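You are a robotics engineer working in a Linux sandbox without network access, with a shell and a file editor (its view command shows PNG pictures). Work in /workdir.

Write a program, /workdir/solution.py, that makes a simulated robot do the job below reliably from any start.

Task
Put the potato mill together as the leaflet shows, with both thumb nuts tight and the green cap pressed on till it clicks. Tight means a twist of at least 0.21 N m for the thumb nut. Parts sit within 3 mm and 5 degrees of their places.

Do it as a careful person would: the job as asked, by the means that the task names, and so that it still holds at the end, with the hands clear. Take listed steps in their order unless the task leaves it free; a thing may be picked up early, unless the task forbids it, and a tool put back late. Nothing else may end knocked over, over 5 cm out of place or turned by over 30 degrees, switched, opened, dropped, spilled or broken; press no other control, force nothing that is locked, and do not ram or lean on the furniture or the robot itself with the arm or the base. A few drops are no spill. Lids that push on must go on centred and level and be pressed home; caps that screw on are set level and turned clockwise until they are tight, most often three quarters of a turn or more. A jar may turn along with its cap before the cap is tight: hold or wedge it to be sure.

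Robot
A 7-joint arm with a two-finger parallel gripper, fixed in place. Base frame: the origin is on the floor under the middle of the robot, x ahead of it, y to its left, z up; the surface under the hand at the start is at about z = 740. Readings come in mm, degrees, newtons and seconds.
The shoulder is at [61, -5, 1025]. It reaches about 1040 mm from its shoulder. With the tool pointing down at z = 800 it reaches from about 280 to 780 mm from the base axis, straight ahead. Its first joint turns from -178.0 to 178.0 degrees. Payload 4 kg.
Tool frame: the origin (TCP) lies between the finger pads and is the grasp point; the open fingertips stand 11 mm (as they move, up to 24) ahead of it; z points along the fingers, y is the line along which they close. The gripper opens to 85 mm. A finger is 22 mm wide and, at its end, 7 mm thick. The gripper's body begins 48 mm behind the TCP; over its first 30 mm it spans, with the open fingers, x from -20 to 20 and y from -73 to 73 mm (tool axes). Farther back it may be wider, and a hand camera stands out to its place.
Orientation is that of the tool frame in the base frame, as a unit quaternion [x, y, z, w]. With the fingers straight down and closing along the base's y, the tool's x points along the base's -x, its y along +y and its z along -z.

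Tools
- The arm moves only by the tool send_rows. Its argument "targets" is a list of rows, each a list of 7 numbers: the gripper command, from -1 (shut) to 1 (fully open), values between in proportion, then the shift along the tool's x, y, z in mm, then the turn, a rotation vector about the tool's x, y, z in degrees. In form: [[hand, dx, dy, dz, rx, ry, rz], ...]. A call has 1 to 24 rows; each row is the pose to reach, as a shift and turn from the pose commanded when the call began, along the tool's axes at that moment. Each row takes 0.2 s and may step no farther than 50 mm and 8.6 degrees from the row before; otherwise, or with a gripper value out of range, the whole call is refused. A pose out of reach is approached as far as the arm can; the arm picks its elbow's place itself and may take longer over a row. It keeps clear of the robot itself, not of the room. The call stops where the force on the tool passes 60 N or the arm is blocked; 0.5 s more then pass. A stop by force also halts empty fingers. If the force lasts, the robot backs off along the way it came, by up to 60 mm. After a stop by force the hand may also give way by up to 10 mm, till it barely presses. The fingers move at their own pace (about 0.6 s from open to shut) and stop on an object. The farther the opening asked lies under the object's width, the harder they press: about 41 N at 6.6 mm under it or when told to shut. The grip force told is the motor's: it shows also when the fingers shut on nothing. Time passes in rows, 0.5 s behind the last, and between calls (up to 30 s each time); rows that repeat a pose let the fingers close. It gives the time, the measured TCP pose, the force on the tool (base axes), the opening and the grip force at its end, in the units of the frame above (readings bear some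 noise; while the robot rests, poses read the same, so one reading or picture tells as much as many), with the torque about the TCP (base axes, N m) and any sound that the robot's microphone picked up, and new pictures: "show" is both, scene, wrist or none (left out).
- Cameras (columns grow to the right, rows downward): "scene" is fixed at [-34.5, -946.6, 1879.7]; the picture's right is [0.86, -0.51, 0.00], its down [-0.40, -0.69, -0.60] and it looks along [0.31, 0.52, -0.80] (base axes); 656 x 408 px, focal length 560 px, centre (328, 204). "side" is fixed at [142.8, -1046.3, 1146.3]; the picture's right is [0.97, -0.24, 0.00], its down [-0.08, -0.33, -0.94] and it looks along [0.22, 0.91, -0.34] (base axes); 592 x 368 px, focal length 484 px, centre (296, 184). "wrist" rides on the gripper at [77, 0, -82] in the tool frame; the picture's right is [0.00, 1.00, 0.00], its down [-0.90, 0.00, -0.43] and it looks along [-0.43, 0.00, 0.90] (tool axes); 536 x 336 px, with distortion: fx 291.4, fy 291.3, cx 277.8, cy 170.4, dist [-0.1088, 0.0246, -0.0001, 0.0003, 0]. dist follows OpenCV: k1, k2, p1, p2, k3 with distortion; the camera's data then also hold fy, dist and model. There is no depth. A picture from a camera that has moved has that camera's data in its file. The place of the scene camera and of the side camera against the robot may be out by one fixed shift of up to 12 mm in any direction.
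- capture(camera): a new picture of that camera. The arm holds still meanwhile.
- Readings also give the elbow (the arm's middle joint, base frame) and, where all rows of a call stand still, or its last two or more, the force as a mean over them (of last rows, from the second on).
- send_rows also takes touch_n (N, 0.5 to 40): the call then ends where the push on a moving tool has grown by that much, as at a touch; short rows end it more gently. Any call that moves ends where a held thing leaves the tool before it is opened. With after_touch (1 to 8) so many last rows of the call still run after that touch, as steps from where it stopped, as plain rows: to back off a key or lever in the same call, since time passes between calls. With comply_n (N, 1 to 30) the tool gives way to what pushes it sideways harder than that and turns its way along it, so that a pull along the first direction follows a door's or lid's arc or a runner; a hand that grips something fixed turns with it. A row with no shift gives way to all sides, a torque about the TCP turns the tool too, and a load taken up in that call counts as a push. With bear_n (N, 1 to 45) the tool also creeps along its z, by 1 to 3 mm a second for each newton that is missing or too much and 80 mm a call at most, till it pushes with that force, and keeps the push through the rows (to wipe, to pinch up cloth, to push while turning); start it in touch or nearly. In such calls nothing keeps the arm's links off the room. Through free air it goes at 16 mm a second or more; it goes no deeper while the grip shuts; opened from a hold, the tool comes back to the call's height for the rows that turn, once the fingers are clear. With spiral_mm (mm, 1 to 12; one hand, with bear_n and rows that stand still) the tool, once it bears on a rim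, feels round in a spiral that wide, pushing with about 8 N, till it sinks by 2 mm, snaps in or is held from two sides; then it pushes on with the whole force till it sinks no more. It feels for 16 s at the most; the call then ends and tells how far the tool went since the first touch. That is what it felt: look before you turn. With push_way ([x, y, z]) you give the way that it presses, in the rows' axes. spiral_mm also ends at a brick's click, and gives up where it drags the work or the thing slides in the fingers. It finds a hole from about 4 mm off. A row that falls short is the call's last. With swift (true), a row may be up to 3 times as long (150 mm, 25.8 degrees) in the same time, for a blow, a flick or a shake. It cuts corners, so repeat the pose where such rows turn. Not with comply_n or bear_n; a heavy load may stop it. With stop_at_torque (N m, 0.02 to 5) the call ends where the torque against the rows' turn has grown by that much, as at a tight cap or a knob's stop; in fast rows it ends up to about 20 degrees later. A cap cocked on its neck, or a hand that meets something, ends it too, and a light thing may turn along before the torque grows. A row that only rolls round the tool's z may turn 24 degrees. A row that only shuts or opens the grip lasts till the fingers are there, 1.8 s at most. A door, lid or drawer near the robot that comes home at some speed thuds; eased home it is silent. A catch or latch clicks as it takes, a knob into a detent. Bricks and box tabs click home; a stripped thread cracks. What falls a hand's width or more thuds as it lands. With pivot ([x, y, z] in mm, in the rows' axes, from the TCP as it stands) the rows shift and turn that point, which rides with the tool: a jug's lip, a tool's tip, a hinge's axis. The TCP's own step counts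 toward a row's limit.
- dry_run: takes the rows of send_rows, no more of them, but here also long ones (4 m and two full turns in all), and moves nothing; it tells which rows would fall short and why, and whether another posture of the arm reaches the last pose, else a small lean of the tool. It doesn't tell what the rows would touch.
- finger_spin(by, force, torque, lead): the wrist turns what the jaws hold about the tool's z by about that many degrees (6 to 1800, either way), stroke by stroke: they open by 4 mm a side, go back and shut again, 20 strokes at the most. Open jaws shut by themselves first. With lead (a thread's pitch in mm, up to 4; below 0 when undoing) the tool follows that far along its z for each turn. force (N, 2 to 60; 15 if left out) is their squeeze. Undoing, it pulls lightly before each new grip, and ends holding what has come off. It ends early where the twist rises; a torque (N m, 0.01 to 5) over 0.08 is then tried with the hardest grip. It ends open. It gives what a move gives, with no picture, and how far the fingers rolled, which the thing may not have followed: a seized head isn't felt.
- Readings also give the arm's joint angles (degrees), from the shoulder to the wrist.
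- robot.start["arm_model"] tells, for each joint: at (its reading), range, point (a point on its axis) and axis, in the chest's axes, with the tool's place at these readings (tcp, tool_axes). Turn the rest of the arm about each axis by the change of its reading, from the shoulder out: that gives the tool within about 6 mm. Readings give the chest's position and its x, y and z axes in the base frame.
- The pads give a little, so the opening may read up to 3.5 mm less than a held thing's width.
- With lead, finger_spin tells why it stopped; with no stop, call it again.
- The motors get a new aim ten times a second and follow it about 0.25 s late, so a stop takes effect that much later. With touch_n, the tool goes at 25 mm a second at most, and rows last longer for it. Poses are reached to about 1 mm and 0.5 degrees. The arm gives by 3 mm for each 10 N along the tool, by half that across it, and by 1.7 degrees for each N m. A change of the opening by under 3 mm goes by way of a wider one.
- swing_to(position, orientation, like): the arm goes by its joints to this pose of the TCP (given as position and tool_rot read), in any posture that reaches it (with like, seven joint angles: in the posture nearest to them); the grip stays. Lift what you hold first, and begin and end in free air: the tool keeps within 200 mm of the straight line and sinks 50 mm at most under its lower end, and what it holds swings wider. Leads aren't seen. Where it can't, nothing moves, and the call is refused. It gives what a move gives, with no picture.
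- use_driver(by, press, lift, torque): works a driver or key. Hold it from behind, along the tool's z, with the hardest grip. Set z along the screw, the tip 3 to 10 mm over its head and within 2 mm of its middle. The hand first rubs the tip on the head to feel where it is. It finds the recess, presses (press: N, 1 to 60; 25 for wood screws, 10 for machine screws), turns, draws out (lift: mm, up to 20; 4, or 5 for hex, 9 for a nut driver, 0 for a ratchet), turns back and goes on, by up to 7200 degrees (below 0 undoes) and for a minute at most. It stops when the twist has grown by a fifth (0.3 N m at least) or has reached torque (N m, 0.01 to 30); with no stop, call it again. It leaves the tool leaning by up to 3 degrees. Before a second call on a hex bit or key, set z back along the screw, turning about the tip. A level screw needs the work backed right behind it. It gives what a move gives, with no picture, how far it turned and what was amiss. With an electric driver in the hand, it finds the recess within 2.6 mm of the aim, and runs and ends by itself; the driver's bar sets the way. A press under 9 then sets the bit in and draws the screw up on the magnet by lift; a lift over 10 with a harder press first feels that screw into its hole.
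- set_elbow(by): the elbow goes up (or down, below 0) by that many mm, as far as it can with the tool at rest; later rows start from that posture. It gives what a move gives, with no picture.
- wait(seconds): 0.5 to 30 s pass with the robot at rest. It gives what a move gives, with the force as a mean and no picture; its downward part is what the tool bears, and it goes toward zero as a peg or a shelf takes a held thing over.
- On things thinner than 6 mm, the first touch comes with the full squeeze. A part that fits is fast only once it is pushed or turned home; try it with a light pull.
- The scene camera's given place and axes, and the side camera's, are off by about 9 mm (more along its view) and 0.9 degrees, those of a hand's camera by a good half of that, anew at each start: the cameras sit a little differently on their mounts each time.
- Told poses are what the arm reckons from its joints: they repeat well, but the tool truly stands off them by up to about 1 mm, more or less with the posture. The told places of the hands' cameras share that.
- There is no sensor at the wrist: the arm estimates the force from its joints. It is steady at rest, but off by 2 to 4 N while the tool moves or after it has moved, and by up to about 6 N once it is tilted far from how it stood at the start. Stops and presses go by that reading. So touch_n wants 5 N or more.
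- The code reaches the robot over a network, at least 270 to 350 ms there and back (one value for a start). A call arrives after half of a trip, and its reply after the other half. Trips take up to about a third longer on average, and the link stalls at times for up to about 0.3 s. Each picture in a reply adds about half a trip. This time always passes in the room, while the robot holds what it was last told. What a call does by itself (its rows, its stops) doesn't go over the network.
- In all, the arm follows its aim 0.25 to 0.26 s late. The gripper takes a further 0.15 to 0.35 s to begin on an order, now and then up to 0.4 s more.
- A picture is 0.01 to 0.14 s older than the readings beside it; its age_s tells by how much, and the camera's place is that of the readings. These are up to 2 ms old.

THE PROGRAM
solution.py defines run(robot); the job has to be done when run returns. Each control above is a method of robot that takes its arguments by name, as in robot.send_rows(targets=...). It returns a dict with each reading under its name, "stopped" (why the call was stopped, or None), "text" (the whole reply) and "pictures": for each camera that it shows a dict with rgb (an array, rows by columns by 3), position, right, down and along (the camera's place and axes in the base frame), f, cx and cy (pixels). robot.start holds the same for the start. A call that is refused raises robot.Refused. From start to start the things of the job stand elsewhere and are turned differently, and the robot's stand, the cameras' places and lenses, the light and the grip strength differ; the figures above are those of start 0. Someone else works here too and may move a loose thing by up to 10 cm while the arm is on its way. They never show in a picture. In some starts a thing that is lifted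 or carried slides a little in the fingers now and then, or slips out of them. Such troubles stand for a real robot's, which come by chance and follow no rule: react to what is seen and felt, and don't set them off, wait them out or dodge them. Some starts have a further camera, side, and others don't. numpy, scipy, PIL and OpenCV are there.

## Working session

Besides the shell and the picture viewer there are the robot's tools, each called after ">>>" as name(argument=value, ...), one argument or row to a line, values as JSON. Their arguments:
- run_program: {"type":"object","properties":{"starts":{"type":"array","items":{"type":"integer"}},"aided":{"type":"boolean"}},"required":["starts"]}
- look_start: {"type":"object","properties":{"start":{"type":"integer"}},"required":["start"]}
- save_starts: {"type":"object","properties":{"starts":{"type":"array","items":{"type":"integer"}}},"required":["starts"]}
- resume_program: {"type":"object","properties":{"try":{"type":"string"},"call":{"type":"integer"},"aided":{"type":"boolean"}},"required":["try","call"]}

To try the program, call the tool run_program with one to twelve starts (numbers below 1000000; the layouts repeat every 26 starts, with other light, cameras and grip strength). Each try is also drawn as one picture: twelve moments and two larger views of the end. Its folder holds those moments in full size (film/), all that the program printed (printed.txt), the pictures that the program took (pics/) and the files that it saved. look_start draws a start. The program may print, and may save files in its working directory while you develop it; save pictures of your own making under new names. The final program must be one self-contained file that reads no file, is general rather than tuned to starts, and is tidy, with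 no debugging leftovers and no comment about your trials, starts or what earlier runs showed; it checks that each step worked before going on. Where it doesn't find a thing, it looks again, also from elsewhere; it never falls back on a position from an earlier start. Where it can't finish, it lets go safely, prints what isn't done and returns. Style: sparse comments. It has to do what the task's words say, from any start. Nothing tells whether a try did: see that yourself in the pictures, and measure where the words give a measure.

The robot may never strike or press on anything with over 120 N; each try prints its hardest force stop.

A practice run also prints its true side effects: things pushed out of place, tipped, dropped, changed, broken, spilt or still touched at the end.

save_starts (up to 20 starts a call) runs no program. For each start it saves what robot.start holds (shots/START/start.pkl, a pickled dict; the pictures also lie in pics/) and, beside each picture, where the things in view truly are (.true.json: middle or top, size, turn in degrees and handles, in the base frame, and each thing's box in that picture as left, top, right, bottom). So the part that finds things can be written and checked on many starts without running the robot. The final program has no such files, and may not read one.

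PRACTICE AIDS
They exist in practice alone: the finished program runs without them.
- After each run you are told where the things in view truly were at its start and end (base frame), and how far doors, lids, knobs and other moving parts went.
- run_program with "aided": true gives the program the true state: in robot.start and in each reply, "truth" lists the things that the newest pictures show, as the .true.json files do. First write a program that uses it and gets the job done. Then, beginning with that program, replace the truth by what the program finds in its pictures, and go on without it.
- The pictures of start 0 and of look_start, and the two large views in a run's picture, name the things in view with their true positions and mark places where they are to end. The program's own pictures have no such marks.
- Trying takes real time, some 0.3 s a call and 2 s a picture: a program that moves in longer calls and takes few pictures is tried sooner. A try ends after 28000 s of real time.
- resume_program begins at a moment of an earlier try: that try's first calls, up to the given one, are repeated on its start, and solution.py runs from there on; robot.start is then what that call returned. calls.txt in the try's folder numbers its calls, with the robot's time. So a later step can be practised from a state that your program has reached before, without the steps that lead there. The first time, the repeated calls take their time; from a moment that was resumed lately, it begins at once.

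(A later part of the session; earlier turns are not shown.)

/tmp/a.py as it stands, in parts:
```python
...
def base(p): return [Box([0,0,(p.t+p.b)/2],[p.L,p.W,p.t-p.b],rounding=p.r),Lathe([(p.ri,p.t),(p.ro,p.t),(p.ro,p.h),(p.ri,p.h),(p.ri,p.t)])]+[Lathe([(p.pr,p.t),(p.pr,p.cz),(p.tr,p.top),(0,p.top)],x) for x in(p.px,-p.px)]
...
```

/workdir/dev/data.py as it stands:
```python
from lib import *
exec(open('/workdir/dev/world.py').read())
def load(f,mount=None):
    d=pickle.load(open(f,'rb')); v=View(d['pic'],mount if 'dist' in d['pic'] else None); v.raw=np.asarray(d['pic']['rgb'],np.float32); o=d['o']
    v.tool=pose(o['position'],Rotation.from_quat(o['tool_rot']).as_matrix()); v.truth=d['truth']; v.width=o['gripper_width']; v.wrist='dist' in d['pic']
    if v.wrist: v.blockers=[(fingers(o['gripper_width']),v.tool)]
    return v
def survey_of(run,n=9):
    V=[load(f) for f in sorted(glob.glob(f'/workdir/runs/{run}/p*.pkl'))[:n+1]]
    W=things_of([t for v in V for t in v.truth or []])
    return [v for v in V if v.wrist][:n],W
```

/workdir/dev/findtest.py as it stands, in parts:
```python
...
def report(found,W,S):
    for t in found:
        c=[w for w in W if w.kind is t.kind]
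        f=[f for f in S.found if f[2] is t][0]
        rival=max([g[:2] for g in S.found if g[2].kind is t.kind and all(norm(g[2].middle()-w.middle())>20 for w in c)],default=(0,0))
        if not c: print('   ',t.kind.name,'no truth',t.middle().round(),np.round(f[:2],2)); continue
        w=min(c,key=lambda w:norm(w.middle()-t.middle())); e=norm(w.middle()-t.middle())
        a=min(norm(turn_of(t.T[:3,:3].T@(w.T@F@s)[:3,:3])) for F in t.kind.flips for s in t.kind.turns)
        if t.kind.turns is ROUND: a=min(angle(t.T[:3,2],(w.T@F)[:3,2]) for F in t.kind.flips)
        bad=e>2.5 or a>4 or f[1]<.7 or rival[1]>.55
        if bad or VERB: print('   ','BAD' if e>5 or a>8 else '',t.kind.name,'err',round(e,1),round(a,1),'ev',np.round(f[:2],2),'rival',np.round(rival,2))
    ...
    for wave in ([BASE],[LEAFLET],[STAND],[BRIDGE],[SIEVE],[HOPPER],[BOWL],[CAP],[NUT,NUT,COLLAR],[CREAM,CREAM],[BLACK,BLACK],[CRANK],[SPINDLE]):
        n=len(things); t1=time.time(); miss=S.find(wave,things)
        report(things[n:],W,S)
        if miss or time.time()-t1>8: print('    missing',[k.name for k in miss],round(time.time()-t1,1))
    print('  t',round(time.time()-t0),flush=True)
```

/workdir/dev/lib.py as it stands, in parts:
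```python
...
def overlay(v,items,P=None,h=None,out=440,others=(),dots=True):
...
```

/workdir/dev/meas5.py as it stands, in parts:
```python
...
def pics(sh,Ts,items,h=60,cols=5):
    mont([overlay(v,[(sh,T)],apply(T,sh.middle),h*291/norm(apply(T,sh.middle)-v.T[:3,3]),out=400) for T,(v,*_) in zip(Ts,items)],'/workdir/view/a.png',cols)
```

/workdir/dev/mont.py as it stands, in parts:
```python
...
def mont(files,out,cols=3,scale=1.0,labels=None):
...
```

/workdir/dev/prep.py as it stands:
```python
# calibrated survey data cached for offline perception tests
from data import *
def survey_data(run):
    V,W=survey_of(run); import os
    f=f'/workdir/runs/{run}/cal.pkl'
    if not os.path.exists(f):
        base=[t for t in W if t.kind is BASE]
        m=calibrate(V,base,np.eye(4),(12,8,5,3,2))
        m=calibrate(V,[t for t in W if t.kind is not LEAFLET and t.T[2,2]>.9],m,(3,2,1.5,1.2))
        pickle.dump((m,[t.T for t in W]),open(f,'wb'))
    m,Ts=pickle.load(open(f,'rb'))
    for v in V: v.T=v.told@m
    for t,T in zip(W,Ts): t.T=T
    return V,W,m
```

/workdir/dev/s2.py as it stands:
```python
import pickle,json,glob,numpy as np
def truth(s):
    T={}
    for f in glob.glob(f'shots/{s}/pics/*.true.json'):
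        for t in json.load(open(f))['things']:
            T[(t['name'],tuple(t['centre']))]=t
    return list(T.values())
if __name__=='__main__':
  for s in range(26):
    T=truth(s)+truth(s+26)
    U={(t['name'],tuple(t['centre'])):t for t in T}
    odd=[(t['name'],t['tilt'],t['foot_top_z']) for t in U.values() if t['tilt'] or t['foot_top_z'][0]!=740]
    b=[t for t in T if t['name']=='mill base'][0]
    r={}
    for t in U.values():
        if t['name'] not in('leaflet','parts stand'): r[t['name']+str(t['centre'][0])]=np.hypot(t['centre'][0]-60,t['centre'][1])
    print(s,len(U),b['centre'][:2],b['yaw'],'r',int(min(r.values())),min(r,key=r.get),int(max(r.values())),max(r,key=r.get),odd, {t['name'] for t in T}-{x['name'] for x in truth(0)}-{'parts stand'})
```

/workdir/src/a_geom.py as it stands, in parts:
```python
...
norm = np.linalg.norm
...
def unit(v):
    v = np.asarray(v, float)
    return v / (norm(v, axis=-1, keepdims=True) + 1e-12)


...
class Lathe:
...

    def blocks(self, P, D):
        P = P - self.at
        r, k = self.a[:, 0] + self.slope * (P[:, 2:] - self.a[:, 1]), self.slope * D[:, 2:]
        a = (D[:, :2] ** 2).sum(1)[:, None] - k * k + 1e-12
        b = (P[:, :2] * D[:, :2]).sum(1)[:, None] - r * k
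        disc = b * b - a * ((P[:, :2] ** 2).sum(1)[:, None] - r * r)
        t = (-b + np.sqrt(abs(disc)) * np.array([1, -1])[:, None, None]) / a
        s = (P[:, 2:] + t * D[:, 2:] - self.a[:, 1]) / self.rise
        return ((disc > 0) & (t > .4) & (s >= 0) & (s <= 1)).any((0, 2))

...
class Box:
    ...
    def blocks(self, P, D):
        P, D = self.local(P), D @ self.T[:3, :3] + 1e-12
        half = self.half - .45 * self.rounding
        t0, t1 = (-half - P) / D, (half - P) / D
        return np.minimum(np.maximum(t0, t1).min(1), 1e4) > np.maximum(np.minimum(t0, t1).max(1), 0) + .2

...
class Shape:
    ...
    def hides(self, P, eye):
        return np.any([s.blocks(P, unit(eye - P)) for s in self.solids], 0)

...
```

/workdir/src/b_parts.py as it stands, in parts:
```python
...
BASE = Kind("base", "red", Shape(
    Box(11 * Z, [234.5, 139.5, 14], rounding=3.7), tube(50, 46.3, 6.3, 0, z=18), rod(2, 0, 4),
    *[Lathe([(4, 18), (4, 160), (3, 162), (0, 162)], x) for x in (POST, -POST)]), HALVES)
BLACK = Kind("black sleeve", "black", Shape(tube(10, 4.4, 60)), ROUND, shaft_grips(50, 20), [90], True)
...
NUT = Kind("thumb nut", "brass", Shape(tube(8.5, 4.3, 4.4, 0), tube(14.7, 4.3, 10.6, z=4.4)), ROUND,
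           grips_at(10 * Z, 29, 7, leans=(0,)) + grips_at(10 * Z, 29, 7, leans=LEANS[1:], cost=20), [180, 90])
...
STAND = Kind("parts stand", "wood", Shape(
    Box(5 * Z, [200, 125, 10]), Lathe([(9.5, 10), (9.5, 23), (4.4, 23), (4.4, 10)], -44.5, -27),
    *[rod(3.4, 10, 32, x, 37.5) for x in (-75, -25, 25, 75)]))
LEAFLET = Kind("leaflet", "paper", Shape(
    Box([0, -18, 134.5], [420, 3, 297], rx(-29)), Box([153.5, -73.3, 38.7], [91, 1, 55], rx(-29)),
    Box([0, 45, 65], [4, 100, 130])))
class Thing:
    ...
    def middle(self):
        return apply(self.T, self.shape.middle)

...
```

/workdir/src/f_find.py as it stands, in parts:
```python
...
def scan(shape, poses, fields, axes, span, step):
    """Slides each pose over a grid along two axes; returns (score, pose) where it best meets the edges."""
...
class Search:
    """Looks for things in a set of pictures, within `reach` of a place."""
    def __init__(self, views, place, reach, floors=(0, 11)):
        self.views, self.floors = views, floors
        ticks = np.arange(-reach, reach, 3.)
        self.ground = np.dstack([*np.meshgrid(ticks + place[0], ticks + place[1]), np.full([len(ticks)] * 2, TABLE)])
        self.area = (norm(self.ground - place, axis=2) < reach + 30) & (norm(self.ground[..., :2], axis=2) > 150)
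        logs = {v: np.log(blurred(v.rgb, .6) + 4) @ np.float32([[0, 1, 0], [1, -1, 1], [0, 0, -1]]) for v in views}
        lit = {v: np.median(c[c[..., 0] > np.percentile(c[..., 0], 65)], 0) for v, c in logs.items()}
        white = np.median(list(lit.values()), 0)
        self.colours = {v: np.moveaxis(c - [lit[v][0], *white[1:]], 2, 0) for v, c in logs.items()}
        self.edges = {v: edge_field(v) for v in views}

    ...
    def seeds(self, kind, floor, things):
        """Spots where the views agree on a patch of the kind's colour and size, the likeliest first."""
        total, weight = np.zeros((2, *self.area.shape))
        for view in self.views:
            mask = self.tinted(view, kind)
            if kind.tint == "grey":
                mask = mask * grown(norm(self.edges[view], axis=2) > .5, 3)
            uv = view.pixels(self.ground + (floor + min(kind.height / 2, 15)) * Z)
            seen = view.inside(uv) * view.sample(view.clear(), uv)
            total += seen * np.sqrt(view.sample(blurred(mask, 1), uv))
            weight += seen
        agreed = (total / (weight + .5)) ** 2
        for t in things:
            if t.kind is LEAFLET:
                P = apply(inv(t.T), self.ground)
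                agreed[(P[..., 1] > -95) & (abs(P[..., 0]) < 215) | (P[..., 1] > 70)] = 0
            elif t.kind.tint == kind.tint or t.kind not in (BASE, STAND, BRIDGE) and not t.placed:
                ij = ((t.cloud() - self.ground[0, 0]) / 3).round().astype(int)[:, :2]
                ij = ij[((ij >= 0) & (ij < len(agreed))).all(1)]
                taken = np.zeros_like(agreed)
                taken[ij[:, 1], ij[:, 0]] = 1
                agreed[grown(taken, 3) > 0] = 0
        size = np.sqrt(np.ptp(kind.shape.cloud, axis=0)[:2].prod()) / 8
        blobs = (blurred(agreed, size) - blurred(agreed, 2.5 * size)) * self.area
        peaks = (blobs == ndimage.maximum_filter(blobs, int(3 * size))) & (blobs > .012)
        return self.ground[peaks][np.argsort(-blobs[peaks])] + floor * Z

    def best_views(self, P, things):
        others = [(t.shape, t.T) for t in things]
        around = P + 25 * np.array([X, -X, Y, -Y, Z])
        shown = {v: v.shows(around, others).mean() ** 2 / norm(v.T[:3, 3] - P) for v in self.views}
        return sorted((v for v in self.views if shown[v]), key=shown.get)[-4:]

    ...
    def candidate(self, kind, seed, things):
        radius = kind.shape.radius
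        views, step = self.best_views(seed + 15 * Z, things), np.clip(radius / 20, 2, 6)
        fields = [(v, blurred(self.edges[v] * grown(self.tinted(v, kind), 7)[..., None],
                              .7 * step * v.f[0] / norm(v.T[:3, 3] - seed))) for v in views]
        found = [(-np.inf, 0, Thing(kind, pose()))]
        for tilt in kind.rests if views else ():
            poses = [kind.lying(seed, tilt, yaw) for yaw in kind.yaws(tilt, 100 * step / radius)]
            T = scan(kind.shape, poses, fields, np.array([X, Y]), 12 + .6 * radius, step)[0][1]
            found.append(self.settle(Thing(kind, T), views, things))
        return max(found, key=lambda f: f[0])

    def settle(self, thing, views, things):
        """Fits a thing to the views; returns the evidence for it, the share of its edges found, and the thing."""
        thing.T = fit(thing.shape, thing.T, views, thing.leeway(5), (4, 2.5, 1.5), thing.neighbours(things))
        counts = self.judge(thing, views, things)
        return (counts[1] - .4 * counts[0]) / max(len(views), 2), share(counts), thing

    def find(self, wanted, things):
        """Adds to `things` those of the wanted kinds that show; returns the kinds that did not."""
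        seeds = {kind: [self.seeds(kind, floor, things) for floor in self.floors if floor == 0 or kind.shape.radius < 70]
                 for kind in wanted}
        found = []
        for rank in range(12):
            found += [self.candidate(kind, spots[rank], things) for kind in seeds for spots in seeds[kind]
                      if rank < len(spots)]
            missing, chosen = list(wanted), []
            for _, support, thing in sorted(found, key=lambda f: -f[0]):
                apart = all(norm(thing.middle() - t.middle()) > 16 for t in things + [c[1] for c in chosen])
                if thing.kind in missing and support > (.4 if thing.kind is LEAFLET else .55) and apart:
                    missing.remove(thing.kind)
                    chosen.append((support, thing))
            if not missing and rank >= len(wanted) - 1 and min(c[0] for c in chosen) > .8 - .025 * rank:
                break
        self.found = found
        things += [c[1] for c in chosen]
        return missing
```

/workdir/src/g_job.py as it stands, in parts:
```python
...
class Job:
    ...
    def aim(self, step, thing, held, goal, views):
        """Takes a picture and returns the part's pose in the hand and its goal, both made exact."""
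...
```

```bash
cd /workdir && grep -H '^real' runs/*/log.txt | cut -c1-80; grep -A32 '#25[6-7] ' runs/011_start6/log.txt | cut -c1-420 | head -60; python - <<'E'
import pickle,glob
d=pickle.load(open('shots/0/start.pkl','rb')); print(d.keys()); print(d['text'])
E
```

```text
runs/008_start0/log.txt:real 38.27 cpu 1.0
runs/008_start1/log.txt:real 35.69 cpu 1.06
runs/008_start10/log.txt:real 34.45 cpu 1.02
runs/008_start11/log.txt:real 39.34 cpu 1.03
runs/008_start2/log.txt:real 41.02 cpu 0.92
runs/008_start3/log.txt:real 31.42 cpu 1.0
runs/008_start4/log.txt:real 37.93 cpu 0.95
runs/008_start5/log.txt:real 45.92 cpu 1.01
runs/008_start6/log.txt:real 44.9 cpu 1.13
runs/008_start7/log.txt:real 36.8 cpu 0.92
runs/008_start8/log.txt:real 37.2 cpu 0.99
runs/008_start9/log.txt:real 41.11 cpu 1.06
runs/009_start0/log.txt:real 183.04 cpu 7.3
runs/009_start1/log.txt:real 256.07 cpu 7.92
runs/009_start6/log.txt:real 186.05 cpu 6.11
runs/010_start0/log.txt:real 417.08 cpu 11.6
runs/010_start1/log.txt:real 594.88 cpu 13.73
runs/010_start6/log.txt:real 446.6 cpu 11.17
runs/011_start0/log.txt:real 1342.45 cpu 16.9
runs/011_start1/log.txt:real 2004.65 cpu 16.62
runs/011_start6/log.txt:real 2120.58 cpu 19.45
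  #256 swing_to {} t 510.0 p [116.9, 450.2, 970.7] F [-2, 1, 0] w 28.8 q [83, 24, 0, 91, 0, 66, -77]  
  #257 send_rows {'n': 2, 'to': [-1.0, 0.2, -1.8, 20.9, 0.2, -0.0, -0.1]} t 511.3 p [116.3, 451.8, 949.8] F [-1, 0, -1] w 28.8 q [83, 25, 0, 93, 1, 62, -77]  
  #258 capture wrist
in hand 0.82 shift [-0.67, 0.14, 0.84] turn [0.27, -0.23, 0.0] TRUE-est [0.8, 1.9, 1.2] c [117.0, 452.0, 931.0] yaw -38.0/-173.6 tilt 0/0.5 foot [923.0, 939.0]
mate 0.94 [0.4, -0.11, -0.06] [0.08, 0.02, 0.03] TRUE-est [0.7, 1.4, 0.9] c [47.0, 468.0, 821.0] yaw -9.0/-8.5 tilt 0/0.0 foot [740.0, 902.0]
  #259 send_rows {'n': 4, 'to': [-1.0, 23.1, -0.2, 9.4, -0.4, 0.1, -0.1]} t 513.8 p [139.6, 455.2, 940.9] F [-3, 2, -1] w 28.8 q [80, 26, 0, 92, 0, 61, -74]  
  #260 capture wrist
in hand 0.84 shift [-0.13, 0.02, 0.08] turn [0.1, -0.2, 0.0] TRUE-est [0.8, 2.0, 1.8] c [140.0, 455.0, 922.0] yaw -38.0/-173.6 tilt 0/0.5 foot [914.0, 929.0]
mate 0.95 [-0.14, -0.13, 0.22] [0.07, -0.03, 0.01] TRUE-est [0.9, 1.6, 0.7] c [47.0, 468.0, 821.0] yaw -9.0/-8.5 tilt 0/0.1 foot [740.0, 902.0]
  #261 send_rows {'n': 3, 'to': [-1.0, -0.4, 0.6, 7.4, -0.1, 0.4, -0.1]} t 516.0 p [139.4, 454.3, 932.9] F [-3, 0, 2] w 28.8 q [80, 27, 0, 93, 1, 60, -74]  
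before entry [0.06, -0.26, -0.59]
  #262 send_rows {'touch_n': 10, 'n': 8, 'to': [-1.0, -0.2, -0.3, 10.4, 0.0, -0.0, 0.5]} t 518.4 p [139.1, 454.4, 924.2] F [-2, 0, 3] w 28.8 q [80, 27, 0, 94, 1, 58, -75]  
  #263 send_rows {'touch_n': 18, 'n': 2, 'to': [-1.0, 0.3, -0.1, 0.8, 0.0, 0.1, -0.0]} t 519.8 p [139.1, 454.4, 924.2] F [-2, -1, 5] w 28.8 q [80, 28, 0, 94, 1, 58, -75]  
  #264 send_rows {'touch_n': 12, 'n': 5, 'to': [-1.0, 0.2, -0.2, 6.8, 0.0, -0.0, -0.0]} t 521.6 p [139.6, 454.5, 921.1] F [-3, -3, 11] w 28.8 q [80, 28, 0, 94, 1, 58, -75]  
down None left 3.65 rise 12.04 [0.26, -0.06]
  #265 capture wrist
  #266 finger_spin {'by': 1800, 'force': 15, 'torque': 0.35, 'lead': 1.25} t 582.9 p [139.9, 454.3, 919.4] F [-2, 2, -1] w 44.0 q [90, 28, 15, 94, -8, 59, -147]  fingers rolled: 800.0 | strokes: 5
  #267 capture wrist
  #268 finger_spin {'by': 1800, 'force': 15, 'torque': 0.35, 'lead': 1.25} t 655.9 p [140.0, 454.9, 916.1] F [0, 0, -1] w 44.0 q [90, 29, 16, 95, -9, 59, -156]  fingers rolled: 910.0 | strokes: 6
  #269 capture wrist
  #270 finger_spin {'by': 1800, 'force': 15, 'torque': 0.35, 'lead': 1.25} t 738.4 p [139.8, 454.5, 913.6] F [-2, 2, 0] w 44.0 q [60, 33, -31, 93, 19, 61, 11] the twist at the wrist rose to the torque asked for fingers rolled: 696.0 | strokes: 8 | stopped: the twist at the wrist rose to the torque asked for
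  #271 capture wrist
  #272 send_rows {'n': 1, 'to': [0.0, 0.0, 0.0, 0.0, 0.0, 0.0, 0.0]} t 740.0 p [139.8, 454.5, 913.6] F [-2, 2, 0] w 44.0 q [60, 33, -31, 93, 19, 61, 11]  
  #273 send_rows {'n': 6, 'to': [0.0, 0.0, 0.0, -60.0, 0.0, 0.0, 0.0]} t 742.1 p [139.1, 456.0, 973.9] F [0, 0, -2] w 44.0 q [59, 29, -33, 87, 16, 70, 13]  
  #274 capture wrist
placed 0.85 [0.41, 0.56, 0.0] TRUE-est [0.5, 1.1, 0.2] c [140.0, 454.0, 897.0] yaw -76.0/-173.5 tilt 0/0.1 foot [890.0, 905.0]
===== thumb nut 274 None
  #275 send_rows {'n': 1, 'to': [0.0, 0.0, 0.0, 0.0, 0.0, 0.0, 0.0]} t 744.0 p [139.3, 455.8, 973.4] F [-1, 1, -1] w 44.0 q [59, 29, -33, 87, 16, 70, 13]  
  #276 send_rows {'n': 2, 'to': [0.0, -0.1, -0.0, -3.1, 0.0, 0.0, 0.0]} t 745.3 p [139.5, 455.6, 977.2] F [-3, 2, -2] w 44.0 q [59, 29, -33, 87, 16, 70, 13]  
  #277 swing_to {} t 750.7 p [221.7, 412.3, 974.9] F [-2, 0, -1] w 44.0 q [67, 22, -2, 93, 1, 65, -72]  
  #278 send_rows {'n': 6, 'to': [0.0, 0.4, -1.2, 147.0, -0.1, 0.1, -0.1]} t 752.8 p [222.2, 413.5, 827.5] F [-2, 0, 2] w 44.0 q [67, 34, -2, 104, 1, 42, -73]  
  #279 capture wrist
pick thumb nut lean 0.0 support 0.86 moved [0.75, -0.17, 0.0] TRUE-est [0.4, 1.9, -0.5] c [223.0, 414.0, 747.0] yaw 117.0/177.0 tilt 0/0.0 foot [740.0, 755.0]
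  #280 send_rows {'n': 4, 'to': [0.0, 0.7, -0.3, 32.7, 0.0, 0.1, -0.1]} t 755.1 p [222.6, 413.3, 795.0] F [-1, 1, 1] w 44.0 q [68, 38, -1, 106, 2, 36, -73]  
dict_keys(['stopped', 'text', 'time_s', 'position', 'tool_rot', 'force', 'wrist_torque', 'gripper_width', 'gripper_force', 'joint angles', 'elbow', 'chest position', 'chest axes', 'pictures', 'arm_model'])
time_s: 0.0
position: [528.8, -125.2, 988.5]
tool_rot: [0.0, 1.0, 0.0, 0.0]
force: [0.0, 0.0, 0.0]
wrist_torque: [0.0, 0.0, 0.0]
gripper_width: 85.0
gripper_force: 0.0
joint angles: [11.2, 30.3, 42.7, 83.7, -20.8, 74.2, -146.8]
elbow: [272.8, 35.0, 1385.8]
chest position: [-0.0, -0.1, 1024.9]
chest axes: [[1.0, 0.0, 0.0], [0.0, 1.0, 0.0], [0.0, 0.0, 1.0]]
```

```bash
cd /workdir && python - <<'E'
import sys; sys.path.insert(0,'dev')
from s2 import *
for s in range(26):
    T=truth(s)+truth(s+26) if s<14 else truth(s)
    b=[t for t in T if t['name']=='mill base'][0]; c=np.array(b['centre'][:2]); a=np.radians(b['yaw']); d=94*np.array([np.cos(a),np.sin(a)])
    L=[t for t in T if t['name']=='leaflet']
    st=pickle.load(open(f'shots/{s}/start.pkl','rb')); sc=st['pictures']['scene']; aim=sc['position']+sc['along']*(740-sc['position'][2])/sc['along'][2]
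    print(s,c,b['yaw'],'posts r',[int(np.linalg.norm(c+k*d-[60,0])) for k in(1,-1)],'az',int(np.degrees(np.arctan2(c[1],c[0]-60))),'start',np.round(st['position']-np.r_[c,740]),'aim',np.round(aim[:2]-c),'leaf',L and (np.array(L[0]['centre'][:2])-c,L[0]['yaw']), list(st['pictures']))
E
```

```text
0 [ 440. -166.] -85.0 posts r [467, 378] az -23 start [ 89.  41. 248.] aim [-37. -37.] leaf (array([269.,  24.]), -88.0) ['scene', 'wrist', 'side']
1 [ 55. 479.] -21.0 posts r [452, 521] az 90 start [ 185. -114.  338.] aim [145. -62.] leaf (array([ 65., 274.]), 3.0) ['scene', 'wrist', 'side']
2 [565. 458.] -97.0 posts r [613, 755] az 42 start [-107. -503.  338.] aim [ -43. -119.] leaf [] ['scene', 'wrist', 'side']
3 [262. 555.] -96.0 posts r [499, 682] az 70 start [-220. -107.  251.] aim [ -3. -66.] leaf (array([-20., 253.]), 0.0) ['scene', 'wrist', 'side']
4 [416. 333.] -39.0 posts r [508, 483] az 43 start [  23. -196.  300.] aim [ 19. -27.] leaf [] ['scene', 'wrist', 'side']
5 [142. 549.] 179.0 posts r [550, 574] az 81 start [ 270. -344.  271.] aim [  76. -152.] leaf [] ['scene', 'wrist', 'side']
6 [ 47. 468.] -9.0 posts r [460, 494] az 91 start [ 281. -146.  314.] aim [ 17. -81.] leaf (array([ -2., 291.]), 0.0) ['scene', 'wrist', 'side']
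7 [551. 347.] -45.0 posts r [624, 592] az 35 start [-240.   -8.  296.] aim [ 27. -93.] leaf [] ['scene', 'wrist', 'side']
8 [180. 544.] 1.0 posts r [586, 542] az 77 start [-208.  -85.  297.] aim [ 3. 16.] leaf [] ['scene', 'wrist', 'side']
9 [112. 601.] -5.0 posts r [610, 610] az 85 start [-131. -225.  314.] aim [ 42. -10.] leaf [] ['scene', 'wrist', 'side']
10 [191. 483.] 14.0 posts r [552, 461] az 74 start [-125.  -28.  321.] aim [ 25. -25.] leaf (array([ -8., 246.]), 2.0) ['scene', 'wrist', 'side']
11 [ 411. -164.] -89.0 posts r [436, 356] az -25 start [-149. -285.  254.] aim [-124. -114.] leaf [] ['scene', 'wrist', 'side']
12 [ 518. -142.] -3.0 posts r [571, 389] az -17 start [-250. -187.  325.] aim [-3. 49.] leaf (array([241.,  47.]), -90.0) ['scene', 'wrist', 'side']
13 [ 95. 585.] 0.0 posts r [599, 587] az 86 start [ 392. -343.  301.] aim [ 50. -91.] leaf [] ['scene', 'wrist', 'side']
14 [ 84. 603.] -1.0 posts r [612, 608] az 87 start [-130. -146.  295.] aim [58.  6.] leaf (array([ 35., 209.]), 2.0) ['scene', 'wrist', 'side']
15 [189. 545.] 90.0 posts r [651, 469] az 76 start [-204. -100.  338.] aim [-20.  31.] leaf [] ['scene', 'wrist', 'side']
16 [115. 543.] -1.0 posts r [561, 546] az 84 start [ -86. -168.  341.] aim [-23.  32.] leaf [] ['scene', 'wrist', 'side']
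17 [173. 654.] -178.0 posts r [650, 689] az 80 start [-107. -199.  307.] aim [ 43. -98.] leaf [] ['scene', 'wrist', 'side']
18 [139. 469.] -9.0 posts r [485, 483] az 80 start [ 168. -127.  346.] aim [53. 24.] leaf [] ['scene', 'wrist', 'side']
19 [196. 533.] -4.0 posts r [574, 541] az 75 start [  30. -133.  335.] aim [ 28. -61.] leaf [] ['scene', 'wrist', 'side']
20 [195. 553.] 9.0 posts r [611, 539] az 76 start [  -1. -136.  344.] aim [131. -63.] leaf [] ['scene', 'wrist', 'side']
21 [-13. 529.] 4.0 posts r [535, 548] az 97 start [ 418. -311.  354.] aim [26. 63.] leaf [] ['scene', 'wrist', 'side']
22 [120. 490.] -91.0 posts r [400, 587] az 83 start [-147.    3.  256.] aim [125.  92.] leaf (array([104., 270.]), 2.0) ['scene', 'wrist', 'side']
23 [ 51. 500.] -11.0 posts r [489, 527] az 91 start [-216.  -65.  265.] aim [47. 23.] leaf (array([ 44., 259.]), 0.0) ['scene', 'wrist', 'side']
24 [109. 506.] -60.0 posts r [435, 587] az 84 start [ 382. -365.  266.] aim [ 13. -50.] leaf [] ['scene', 'wrist', 'side']
25 [142. 507.] 9.0 posts r [550, 492] az 80 start [ 301. -386.  329.] aim [84. 39.] leaf [] ['scene', 'wrist', 'side']
```

```bash
cd /workdir && cp -r src /workdir/dev/src_ctx3 && python - <<'E'
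import re
p='src/a_geom.py'; s=open(p).read()
s=s.replace('''    def blocks(self, P, D):
        P = P - self.at
''','''    def blocks(self, P, D, far):
        P = P - self.at
''').replace("((disc > 0) & (t > .4) & (s >= 0)","((disc > 0) & (t > .4) & (t < far[:, None]) & (s >= 0)")
s=s.replace('''    def blocks(self, P, D):
        P, D = self.local''','''    def blocks(self, P, D, far):
        P, D = self.local''').replace("np.maximum(t0, t1).min(1), 1e4)","np.maximum(t0, t1).min(1), far)")
s=s.replace("s.blocks(P, unit(eye - P)) for","s.blocks(P, unit(eye - P), norm(eye - P, axis=1)) for")
open(p,'w').write(s)
E
grep -v '^  #' runs/010_start0/log.txt | tail -8 | cut -c1-200; grep -n 'left the tool' -B3 -A3 runs/01[01]_start0/log.txt | cut -c1-330
python - <<'E'
import pickle,glob,numpy as np
for run in ('010_start0','010_start1','010_start6','011_start0','011_start1','011_start6'):
    last={}
    for f in sorted(glob.glob(f'/workdir/runs/{run}/p*.pkl')):
        d=pickle.load(open(f,'rb'))
        for t in d['truth'] or []:
            if t['name'] in('brass collar','end cap','mill crank','bridge bar','sieve disc','mill base','parts stand','leaflet') and t['foot_top_z'][0]<760:
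                c=np.array(t['centre']); o=last.get(t['name'])
                if o is not None and np.linalg.norm(c-o[0])>2.5: print(run,t['name'],o[0],o[1],'->',c,f[-9:],t['tilt'],'tool',d['o']['position'])
                last[t['name']]=(c,f[-9:])
E
```

```text
down None left 3.44 rise 17.97 [0.2, 0.45]
in hand 0.7 shift [0.08, 0.14, 0.06] turn [-0.09, 0.14, 0.07] TRUE-est [-1.1, 0.7, -0.7] c [440.0, -166.0, 899.0] yaw 95.0/94.9 tilt 1/0.1 foot [851.0, 947.0]
mate 0.68 [-0.07, -0.08, -0.05] [0.0, 0.0, 0.0] TRUE-est [-1.3, 0.7, 0.4] c [440.0, -166.0, 831.0] yaw 96.0/110.0 tilt 0/0.3 foot [822.0, 841.0]
before entry [0.04, -0.17, 0.36]
down None left 3.03 rise 17.97 [0.44, 0.33]
TROUBLE it does not go on
FAILED it does not go on
real 417.08 cpu 11.6
runs/011_start0/log.txt-163-  #115 send_rows {'n': 1, 'to': [-1.0, 0.0, 0.0, 0.0, 0.0, 0.0, 0.0]} t 225.1 p [245.2, -358.5, 770.1] F [0, -2, 2] w 21.1 q [-62, 38, 1, 115, -1, 27, -3]  
runs/011_start0/log.txt-164-width 21.1 22
runs/011_start0/log.txt-165-  #116 send_rows {'n': 5, 'to': [-1.0, 0.2, 0.2, -35.0, 0.0, 0.0, 0.0]} t 226.9 p [245.2, -358.5, 805.3] F [0, -1, 0] w 21.1 q [-62, 33, 1, 114, -1, 33, -3]  
runs/011_start0/log.txt:166:  #117 send_rows {'n': 6, 'to': [-1.0, 1.0, 1.0, -169.8, 0.0, 0.0, 0.0]} t 229.2 p [245.2, -358.5, 970.4] F [1, -1, 1] w 0.0 q [-61, 17, 3, 101, -1, 62, -2] stopped in row 6: the held thing left the tool; the commanded pose is now the measured one 
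runs/011_start0/log.txt-167-TROUBLE it slipped out of the fingers
runs/011_start0/log.txt-168-  #118 send_rows {'n': 1, 'to': [-0.3, 0.0, 0.0, 0.0, 0.0, 0.0, 0.0]} t 230.6 p [245.2, -358.6, 970.5] F [2, -2, 2] w 30.0 q [-61, 17, 3, 101, -1, 62, -2]  
runs/011_start0/log.txt-169-  #119 send_rows {'n': 3, 'to': [-0.3, 0.2, 0.1, -50.1, 0.0, 0.0, 0.0]} t 232.0 p [245.3, -358.5, 1020.9] F [0, 0, 0] w 30.0 q [-60, 14, 3, 94, -1, 71, -2]  
--
runs/011_start0/log.txt-454-at grasp [-0.51, -0.43, 0.36] [0.0, 0.0, 0.26]
runs/011_start0/log.txt-455-  #314 send_rows {'n': 1, 'to': [-1.0, 0.0, 0.0, 0.0, 0.0, 0.0, 0.0]} t 761.7 p [431.3, -72.1, 924.3] F [-4, -2, 2] w 28.9 q [24, 22, 47, 111, -19, 56, -28]  
runs/011_start0/log.txt-456-width 28.9 29
runs/011_start0/log.txt:457:  #315 send_rows {'n': 5, 'to': [-1.0, 0.0, 0.1, -35.0, 0.0, 0.0, 0.0]} t 763.5 p [433.4, -73.3, 956.3] F [0, -2, 0] w 0.0 q [26, 19, 48, 108, -16, 60, -31] stopped in row 5: the held thing left the tool; the commanded pose is now the measured one 
runs/011_start0/log.txt-458-TROUBLE it slipped out of the fingers
runs/011_start0/log.txt-459-  #316 send_rows {'n': 1, 'to': [-0.3, 0.0, 0.0, 0.0, 0.0, 0.0, 0.0]} t 765.1 p [433.2, -73.3, 956.2] F [1, -1, 0] w 30.0 q [26, 19, 48, 108, -16, 60, -31]  
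runs/011_start0/log.txt-460-  #317 send_rows {'n': 3, 'to': [-0.3, 0.3, -0.3, -64.7, 0.0, 0.0, 0.0]} t 766.6 p [432.7, -73.1, 1021.4] F [-1, 0, 0] w 30.0 q [28, 14, 50, 100, -11, 71, -36]  
--
runs/011_start0/log.txt-470-at grasp [-0.12, 0.23, -0.23] [0.06, -0.15, 0.13]
runs/011_start0/log.txt-471-  #325 send_rows {'n': 1, 'to': [-1.0, 0.0, 0.0, 0.0, 0.0, 0.0, 0.0]} t 777.1 p [429.2, -71.8, 924.8] F [1, -3, 3] w 30.0 q [22, 21, 43, 111, -17, 55, -16]  
runs/011_start0/log.txt-472-width 30.0 29
runs/011_start0/log.txt:473:  #326 send_rows {'n': 5, 'to': [-1.0, 0.1, 0.2, -35.0, 0.0, 0.0, 0.0]} t 778.8 p [430.1, -72.4, 957.8] F [0, -1, 1] w 0.0 q [23, 17, 44, 108, -14, 60, -19] stopped in row 5: the held thing left the tool; the commanded pose is now the measured one 
runs/011_start0/log.txt-474-TROUBLE it slipped out of the fingers
runs/011_start0/log.txt-475-  #327 send_rows {'n': 1, 'to': [-0.3, 0.0, 0.0, 0.0, 0.0, 0.0, 0.0]} t 780.2 p [430.0, -72.3, 957.6] F [0, -1, 1] w 30.0 q [23, 18, 44, 108, -14, 60, -19]  
runs/011_start0/log.txt-476-  #328 send_rows {'n': 3, 'to': [-0.3, 0.3, 0.0, -63.2, 0.0, 0.0, 0.0]} t 781.6 p [429.9, -72.1, 1020.5] F [-2, -2, 2] w 30.0 q [25, 13, 45, 100, -9, 70, -23]  
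010_start1 brass collar [236. 534. 752.] p0197.pkl -> [258. 593. 752.] p0202.pkl 0 tool [245.7, 561.6, 825.5]
```

```bash
cd /workdir && python - <<'E'
p='src/f_find.py'; s=open(p).read()
s=s.replace('''            T = scan(kind.shape, poses, fields, np.array([X, Y]), 12 + .6 * radius, step)[0][1]
            found.append(self.settle(Thing(kind, T), views, things))
''','''            ranked = scan(kind.shape, poses, fields, np.array([X, Y]), 12 + .6 * radius, step)
            poses = [ranked[0][1]] + [T for _, T in ranked if T[:3, 0] @ ranked[0][1][:3, 0] < 0][:kind is STAND]
            found += [self.settle(Thing(kind, T), views, things) for T in poses]
''')
open(p,'w').write(s)
p='dev/findtest.py'; s=open(p).read()
s=s.replace("bad=e>2.5 or a>4 or f[1]<.7 or rival[1]>.55","bad=e>2.5 or a>4 or f[1]<.7 or rival[1]>.55 or f[0]<14")
open(p,'w').write(s)
E
export OMP_NUM_THREADS=1 OPENBLAS_NUM_THREADS=1
(python dev/findtest.py 008_start{0,1,2,3,4,5} > view/ft_a.txt 2>&1 &) ; python dev/findtest.py 008_start{6,7,8,9,10,11} > view/ft_b.txt 2>&1; sleep 15; cat view/ft_a.txt view/ft_b.txt
```

```text
008_start0
     leaflet err 1.1 0.4 ev [27.07  0.55] rival [-7.47  0.19]
    missing [] 10.3
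     brass collar err 0.1 0.0 ev [29.2   0.95] rival [12.53  0.64]
  t 35
008_start1
     brass collar err 0.0 0.0 ev [32.1   0.93] rival [10.27  0.59]
  t 31
008_start2
     leaflet err 3.2 0.0 ev [59.05  0.78] rival [11.37  0.51]
     brass collar err 0.1 0.0 ev [25.8   0.85] rival [8.57 0.67]
     thumb nut err 0.0 0.0 ev [13.4   0.83] rival [9.1  0.55]
     thumb nut err 0.0 0.0 ev [11.8   0.87] rival [9.1  0.55]
     black sleeve err 0.2 0.0 ev [28.05  0.96] rival [8.   0.75]
    BAD black sleeve err 244.1 86.7 ev [8.   0.75] rival [8.   0.75]
    missing [] 9.3
    BAD spindle err 4.9 8.6 ev [63.7   0.78] rival [-14.6    0.26]
  t 34
008_start3
     leaflet err 3.4 0.0 ev [85.34  0.84] rival [0 0]
     brass collar err 0.1 0.0 ev [24.9   0.92] rival [8.9  0.58]
    missing [] 10.3
  t 33
008_start4
     leaflet err 3.1 0.2 ev [62.53  0.77] rival [-11.26   0.29]
    missing [] 8.1
     brass collar err 0.2 0.0 ev [29.5   0.88] rival [11.9   0.63]
  t 31
008_start6
     brass collar err 0.1 0.0 ev [28.93  0.95] rival [13.7   0.64]
     crank err 0.2 0.0 ev [59.53  0.92] rival [27.14  0.58]
    missing [] 9.6
  t 32
008_start7
     brass collar err 0.2 0.0 ev [26.7   0.91] rival [11.06  0.61]
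    missing [] 10.0
  t 34
008_start8
     leaflet err 3.8 0.4 ev [60.15  0.75] rival [3.37 0.44]
     thumb nut err 0.1 0.0 ev [10.91  0.69] rival [7.62 0.53]
    BAD black sleeve err 627.3 86.8 ev [3.  0.6] rival [5.25 0.51]
  t 32
008_start9
     leaflet err 2.8 0.5 ev [58.4   0.77] rival [4.9  0.45]
     brass collar err 0.3 0.0 ev [34.    0.95] rival [16.9   0.69]
     crank err 0.4 0.1 ev [59.4   0.88] rival [20.26  0.56]
    missing [] 9.3
  t 32
008_start10
    BAD leaflet err 1022.8 25.5 ev [32.45  0.81] rival [32.45  0.81]
    missing ['parts stand'] 0.2
    missing ['bridge'] 0.2
    missing ['sieve disc'] 0.3
    missing ['hopper'] 0.2
    missing ['bowl'] 0.3
    missing ['cap'] 0.3
    missing ['thumb nut', 'thumb nut', 'brass collar'] 0.8
    missing ['cream sleeve', 'cream sleeve'] 0.6
    missing ['black sleeve', 'black sleeve'] 0.6
    missing ['crank'] 0.3
    missing ['spindle'] 0.3
  t 11
008_start11
    BAD leaflet err 7.3 0.5 ev [53.96  0.7 ] rival [-16.33   0.24]
     brass collar err 0.5 0.0 ev [33.54  0.94] rival [9.13 0.58]
     cream sleeve err 3.2 0.6 ev [26.95  0.86] rival [0 0]
    missing [] 11.2
  t 36
```

```bash
cd /workdir && python - <<'E'
p='src/f_find.py'; s=open(p).read()
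s=s.replace('''        self.area = (norm(self.ground - place, axis=2) < reach + 30) & (norm(self.ground[..., :2], axis=2) > 150)
''','''        self.distance = norm(self.ground - place, axis=2)
        self.area = (self.distance < reach + 30) & (norm(self.ground[..., :2], axis=2) > 150)
''')
s=s.replace('''2.5 * size)) * self.area
''','''2.5 * size)) * self.area
        if kind is LEAFLET:
            blobs *= self.distance < 420
''')
s=s.replace('''            ranked = scan(''','''            poses = [T for T in poses if kind is not LEAFLET or T[:3, 1] @ seed > 0]
            ranked = scan(''')
s=s.replace("(counts[1] - .4 * counts[0]) / max(len(views), 2)","(counts[1] - .45 * counts[0]) / max(len(views), 2)")
s=s.replace('''    def find(self, wanted, things):
        """Adds to `things` those of the wanted kinds that show; returns the kinds that did not."""''','''    def find(self, wanted, things, least=4, phantoms=()):
        """Adds to `things` those of the wanted kinds that show with at least that much evidence."""''')
s=s.replace('''            for _, support, thing in sorted(found, key=lambda f: -f[0]):
                apart = all(norm(thing.middle() - t.middle()) > 16 for t in things + [c[1] for c in chosen])
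                if thing.kind in missing and support > (.4 if thing.kind is LEAFLET else .55) and apart:
''','''            for evidence, support, thing in sorted(found, key=lambda f: -f[0]):
                taken = things + [c[1] for c in chosen] + [t for t in phantoms if t.kind is thing.kind]
                apart = all(norm(thing.middle() - t.middle()) > 16 for t in taken)
                if thing.kind in missing and evidence > least and support > .5 + .1 * bool(thing.kind.grips) and apart:
''')
open(p,'w').write(s)
p='dev/findtest.py'; s=open(p).read()
s=s.replace("S.find(wave,things)","S.find(wave,things,10)").replace("or rival[1]>.55 or f[0]<14","or rival[0]>.5*f[0] or f[0]<12").replace("if miss or time.time()-t1>8","if miss")
open(p,'w').write(s)
E
export OMP_NUM_THREADS=1 OPENBLAS_NUM_THREADS=1
(python dev/findtest.py 008_start{2,5,0} > view/ft_a.txt 2>&1 &) ; python dev/findtest.py 008_start{8,10,11} > view/ft_b.txt 2>&1; sleep 5; cat view/ft_a.txt view/ft_b.txt
```

```text
008_start2
     leaflet err 3.2 0.0 ev [51.34  0.78] rival [-72.59   0.09]
     thumb nut err 0.0 0.0 ev [12.08  0.83] rival [6.53 0.55]
     thumb nut err 0.0 0.0 ev [10.78  0.87] rival [6.53 0.55]
    missing ['black sleeve'] 4.0
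    BAD spindle err 4.9 8.6 ev [55.41  0.78] rival [-19.97   0.26]
  t 32
008_start5
     leaflet err 2.9 0.4 ev [36.09  0.68] rival [-12.52   0.22]
  t 31
008_start0
     leaflet err 1.1 0.4 ev [18.33  0.55] rival [-45.66   0.07]
  t 31
008_start8
     leaflet err 3.8 0.4 ev [51.7   0.75] rival [-15.65   0.18]
    missing ['thumb nut'] 5.3
    missing ['black sleeve'] 5.2
  t 32
008_start10
    BAD leaflet err 8.2 0.7 ev [17.41  0.54] rival [-15.72   0.26]
  t 36
008_start11
    BAD leaflet err 7.3 0.5 ev [45.2  0.7] rival [0 0]
     cream sleeve err 3.2 0.6 ev [24.2   0.86] rival [0 0]
  t 35
```

```bash
cd /workdir && export OMP_NUM_THREADS=1 OPENBLAS_NUM_THREADS=1 && cat > dev/t2.py <<'E'
from prep import *
ims=[]
for run in ('008_start10','008_start0','008_start11'):
    V,W,m=survey_data(run); base=[t for t in W if t.kind is BASE][0]
    print([ (t['size'],t['centre'],t['foot_top_z']) for v in V for t in v.truth if t['name']=='leaflet'][0])
    S=Search(V,base.T[:3,3],620); things=[base]; S.find([LEAFLET],things,4); L=things[-1]
    print(L.T[:3,3],[w.T[:3,3] for w in W if w.kind is LEAFLET])
    bv=S.best_views(L.T[:3,3]+15*Z,[base])
    for v in bv[-3:]: ims.append(overlay(v,[(L.shape,L.T)],out=536))
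mont(ims,'/workdir/view/a.png',3)
E
python dev/t2.py
```

```text
([420.0, 193.0, 265.0], [183.0, 729.0, 873.0], [740.0, 1005.0])
[180.32854715 721.37190795 738.96804145] [array([183., 729., 740.])]
([420.0, 193.0, 265.0], [709.0, -142.0, 873.0], [740.0, 1005.0])
[ 709.11804966 -141.46050579  740.99323923] [array([ 709., -142.,  740.])]
([420.0, 193.0, 265.0], [711.0, -126.0, 873.0], [740.0, 1005.0])
[ 710.39172571 -118.73456159  740.28515951] [array([ 711., -126.,  740.])]
```

View /workdir/view/a.png

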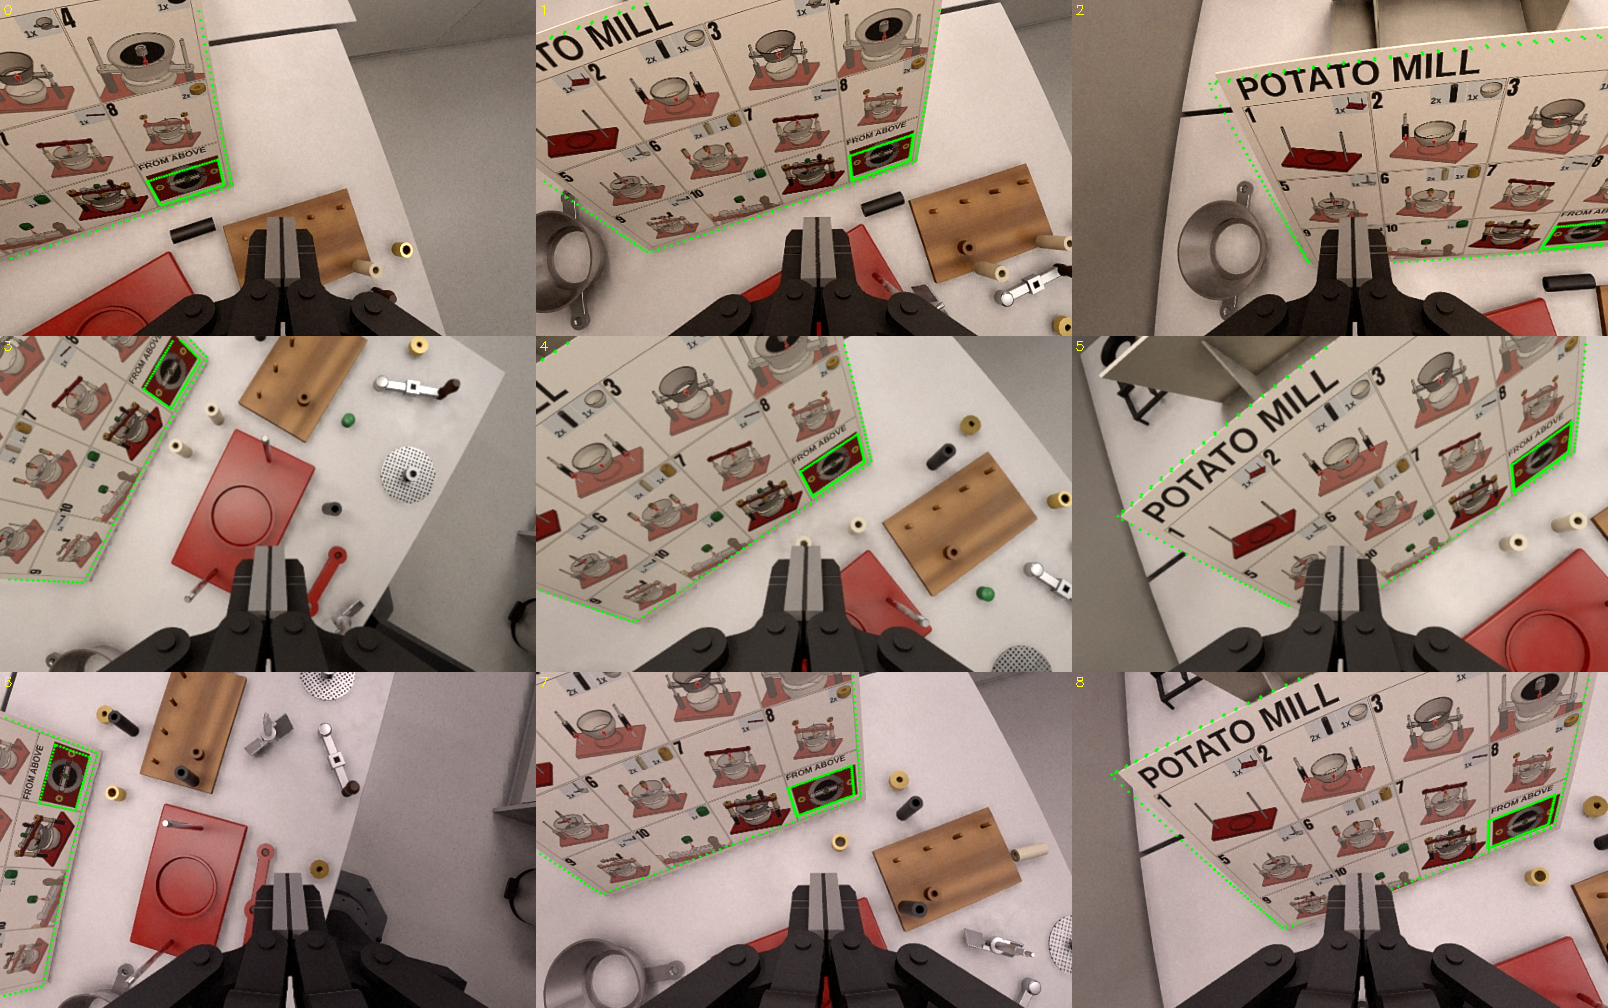

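```bash
cd /workdir && export OMP_NUM_THREADS=1 OPENBLAS_NUM_THREADS=1 && cat > dev/t2.py <<'E'
from prep import *
ims=[]
V,W,m=survey_data('008_start8'); base=[t for t in W if t.kind is BASE][0]
S=Search(V,base.T[:3,3],620)
for t in W:
    if t.kind in (BLACK,NUT):
        others=[w for w in W if w is not t and not (w.kind is t.kind)]
        bv=S.best_views(t.T[:3,3]+15*Z,others)
        sd=[S.seeds(t.kind,f,others) for f in (0,11)]
        print(t.kind.name,t.T[:3,3].round(),len(bv),S.settle(Thing(t.kind,t.T),bv,others)[:2],[ (np.argmin(norm(s[:,:2]-t.T[:2,3],axis=1)),norm(s[:,:2]-t.T[:2,3],axis=1).min().round()) for s in sd])
        for v in (bv*4)[:4]: ims.append(overlay(v,[(t.shape,t.T)],P=t.middle(),h=45,out=260))
mont(ims,'/workdir/view/a.png',4)
E
python dev/t2.py
```

```text
black sleeve [515. 713. 740.] 4 (np.float64(27.65), np.float64(0.9493087557603687)) [(np.int64(0), np.float64(1.0)), (np.int64(0), np.float64(1.0))]
black sleeve [428. 576. 750.] 3 (np.float64(21.441015625000002), np.float64(0.7470002242822966)) [(np.int64(35), np.float64(34.0)), (np.int64(34), np.float64(25.0))]
thumb nut [608. 435. 740.] 3 (np.float64(16.73125), np.float64(0.7999543795620438)) [(np.int64(0), np.float64(1.0)), (np.int64(0), np.float64(8.0))]
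thumb nut [519. 358. 740.] 3 (np.float64(7.2151041666666655), np.float64(0.6563331117021277)) [(np.int64(1), np.float64(2.0)), (np.int64(1), np.float64(6.0))]
```

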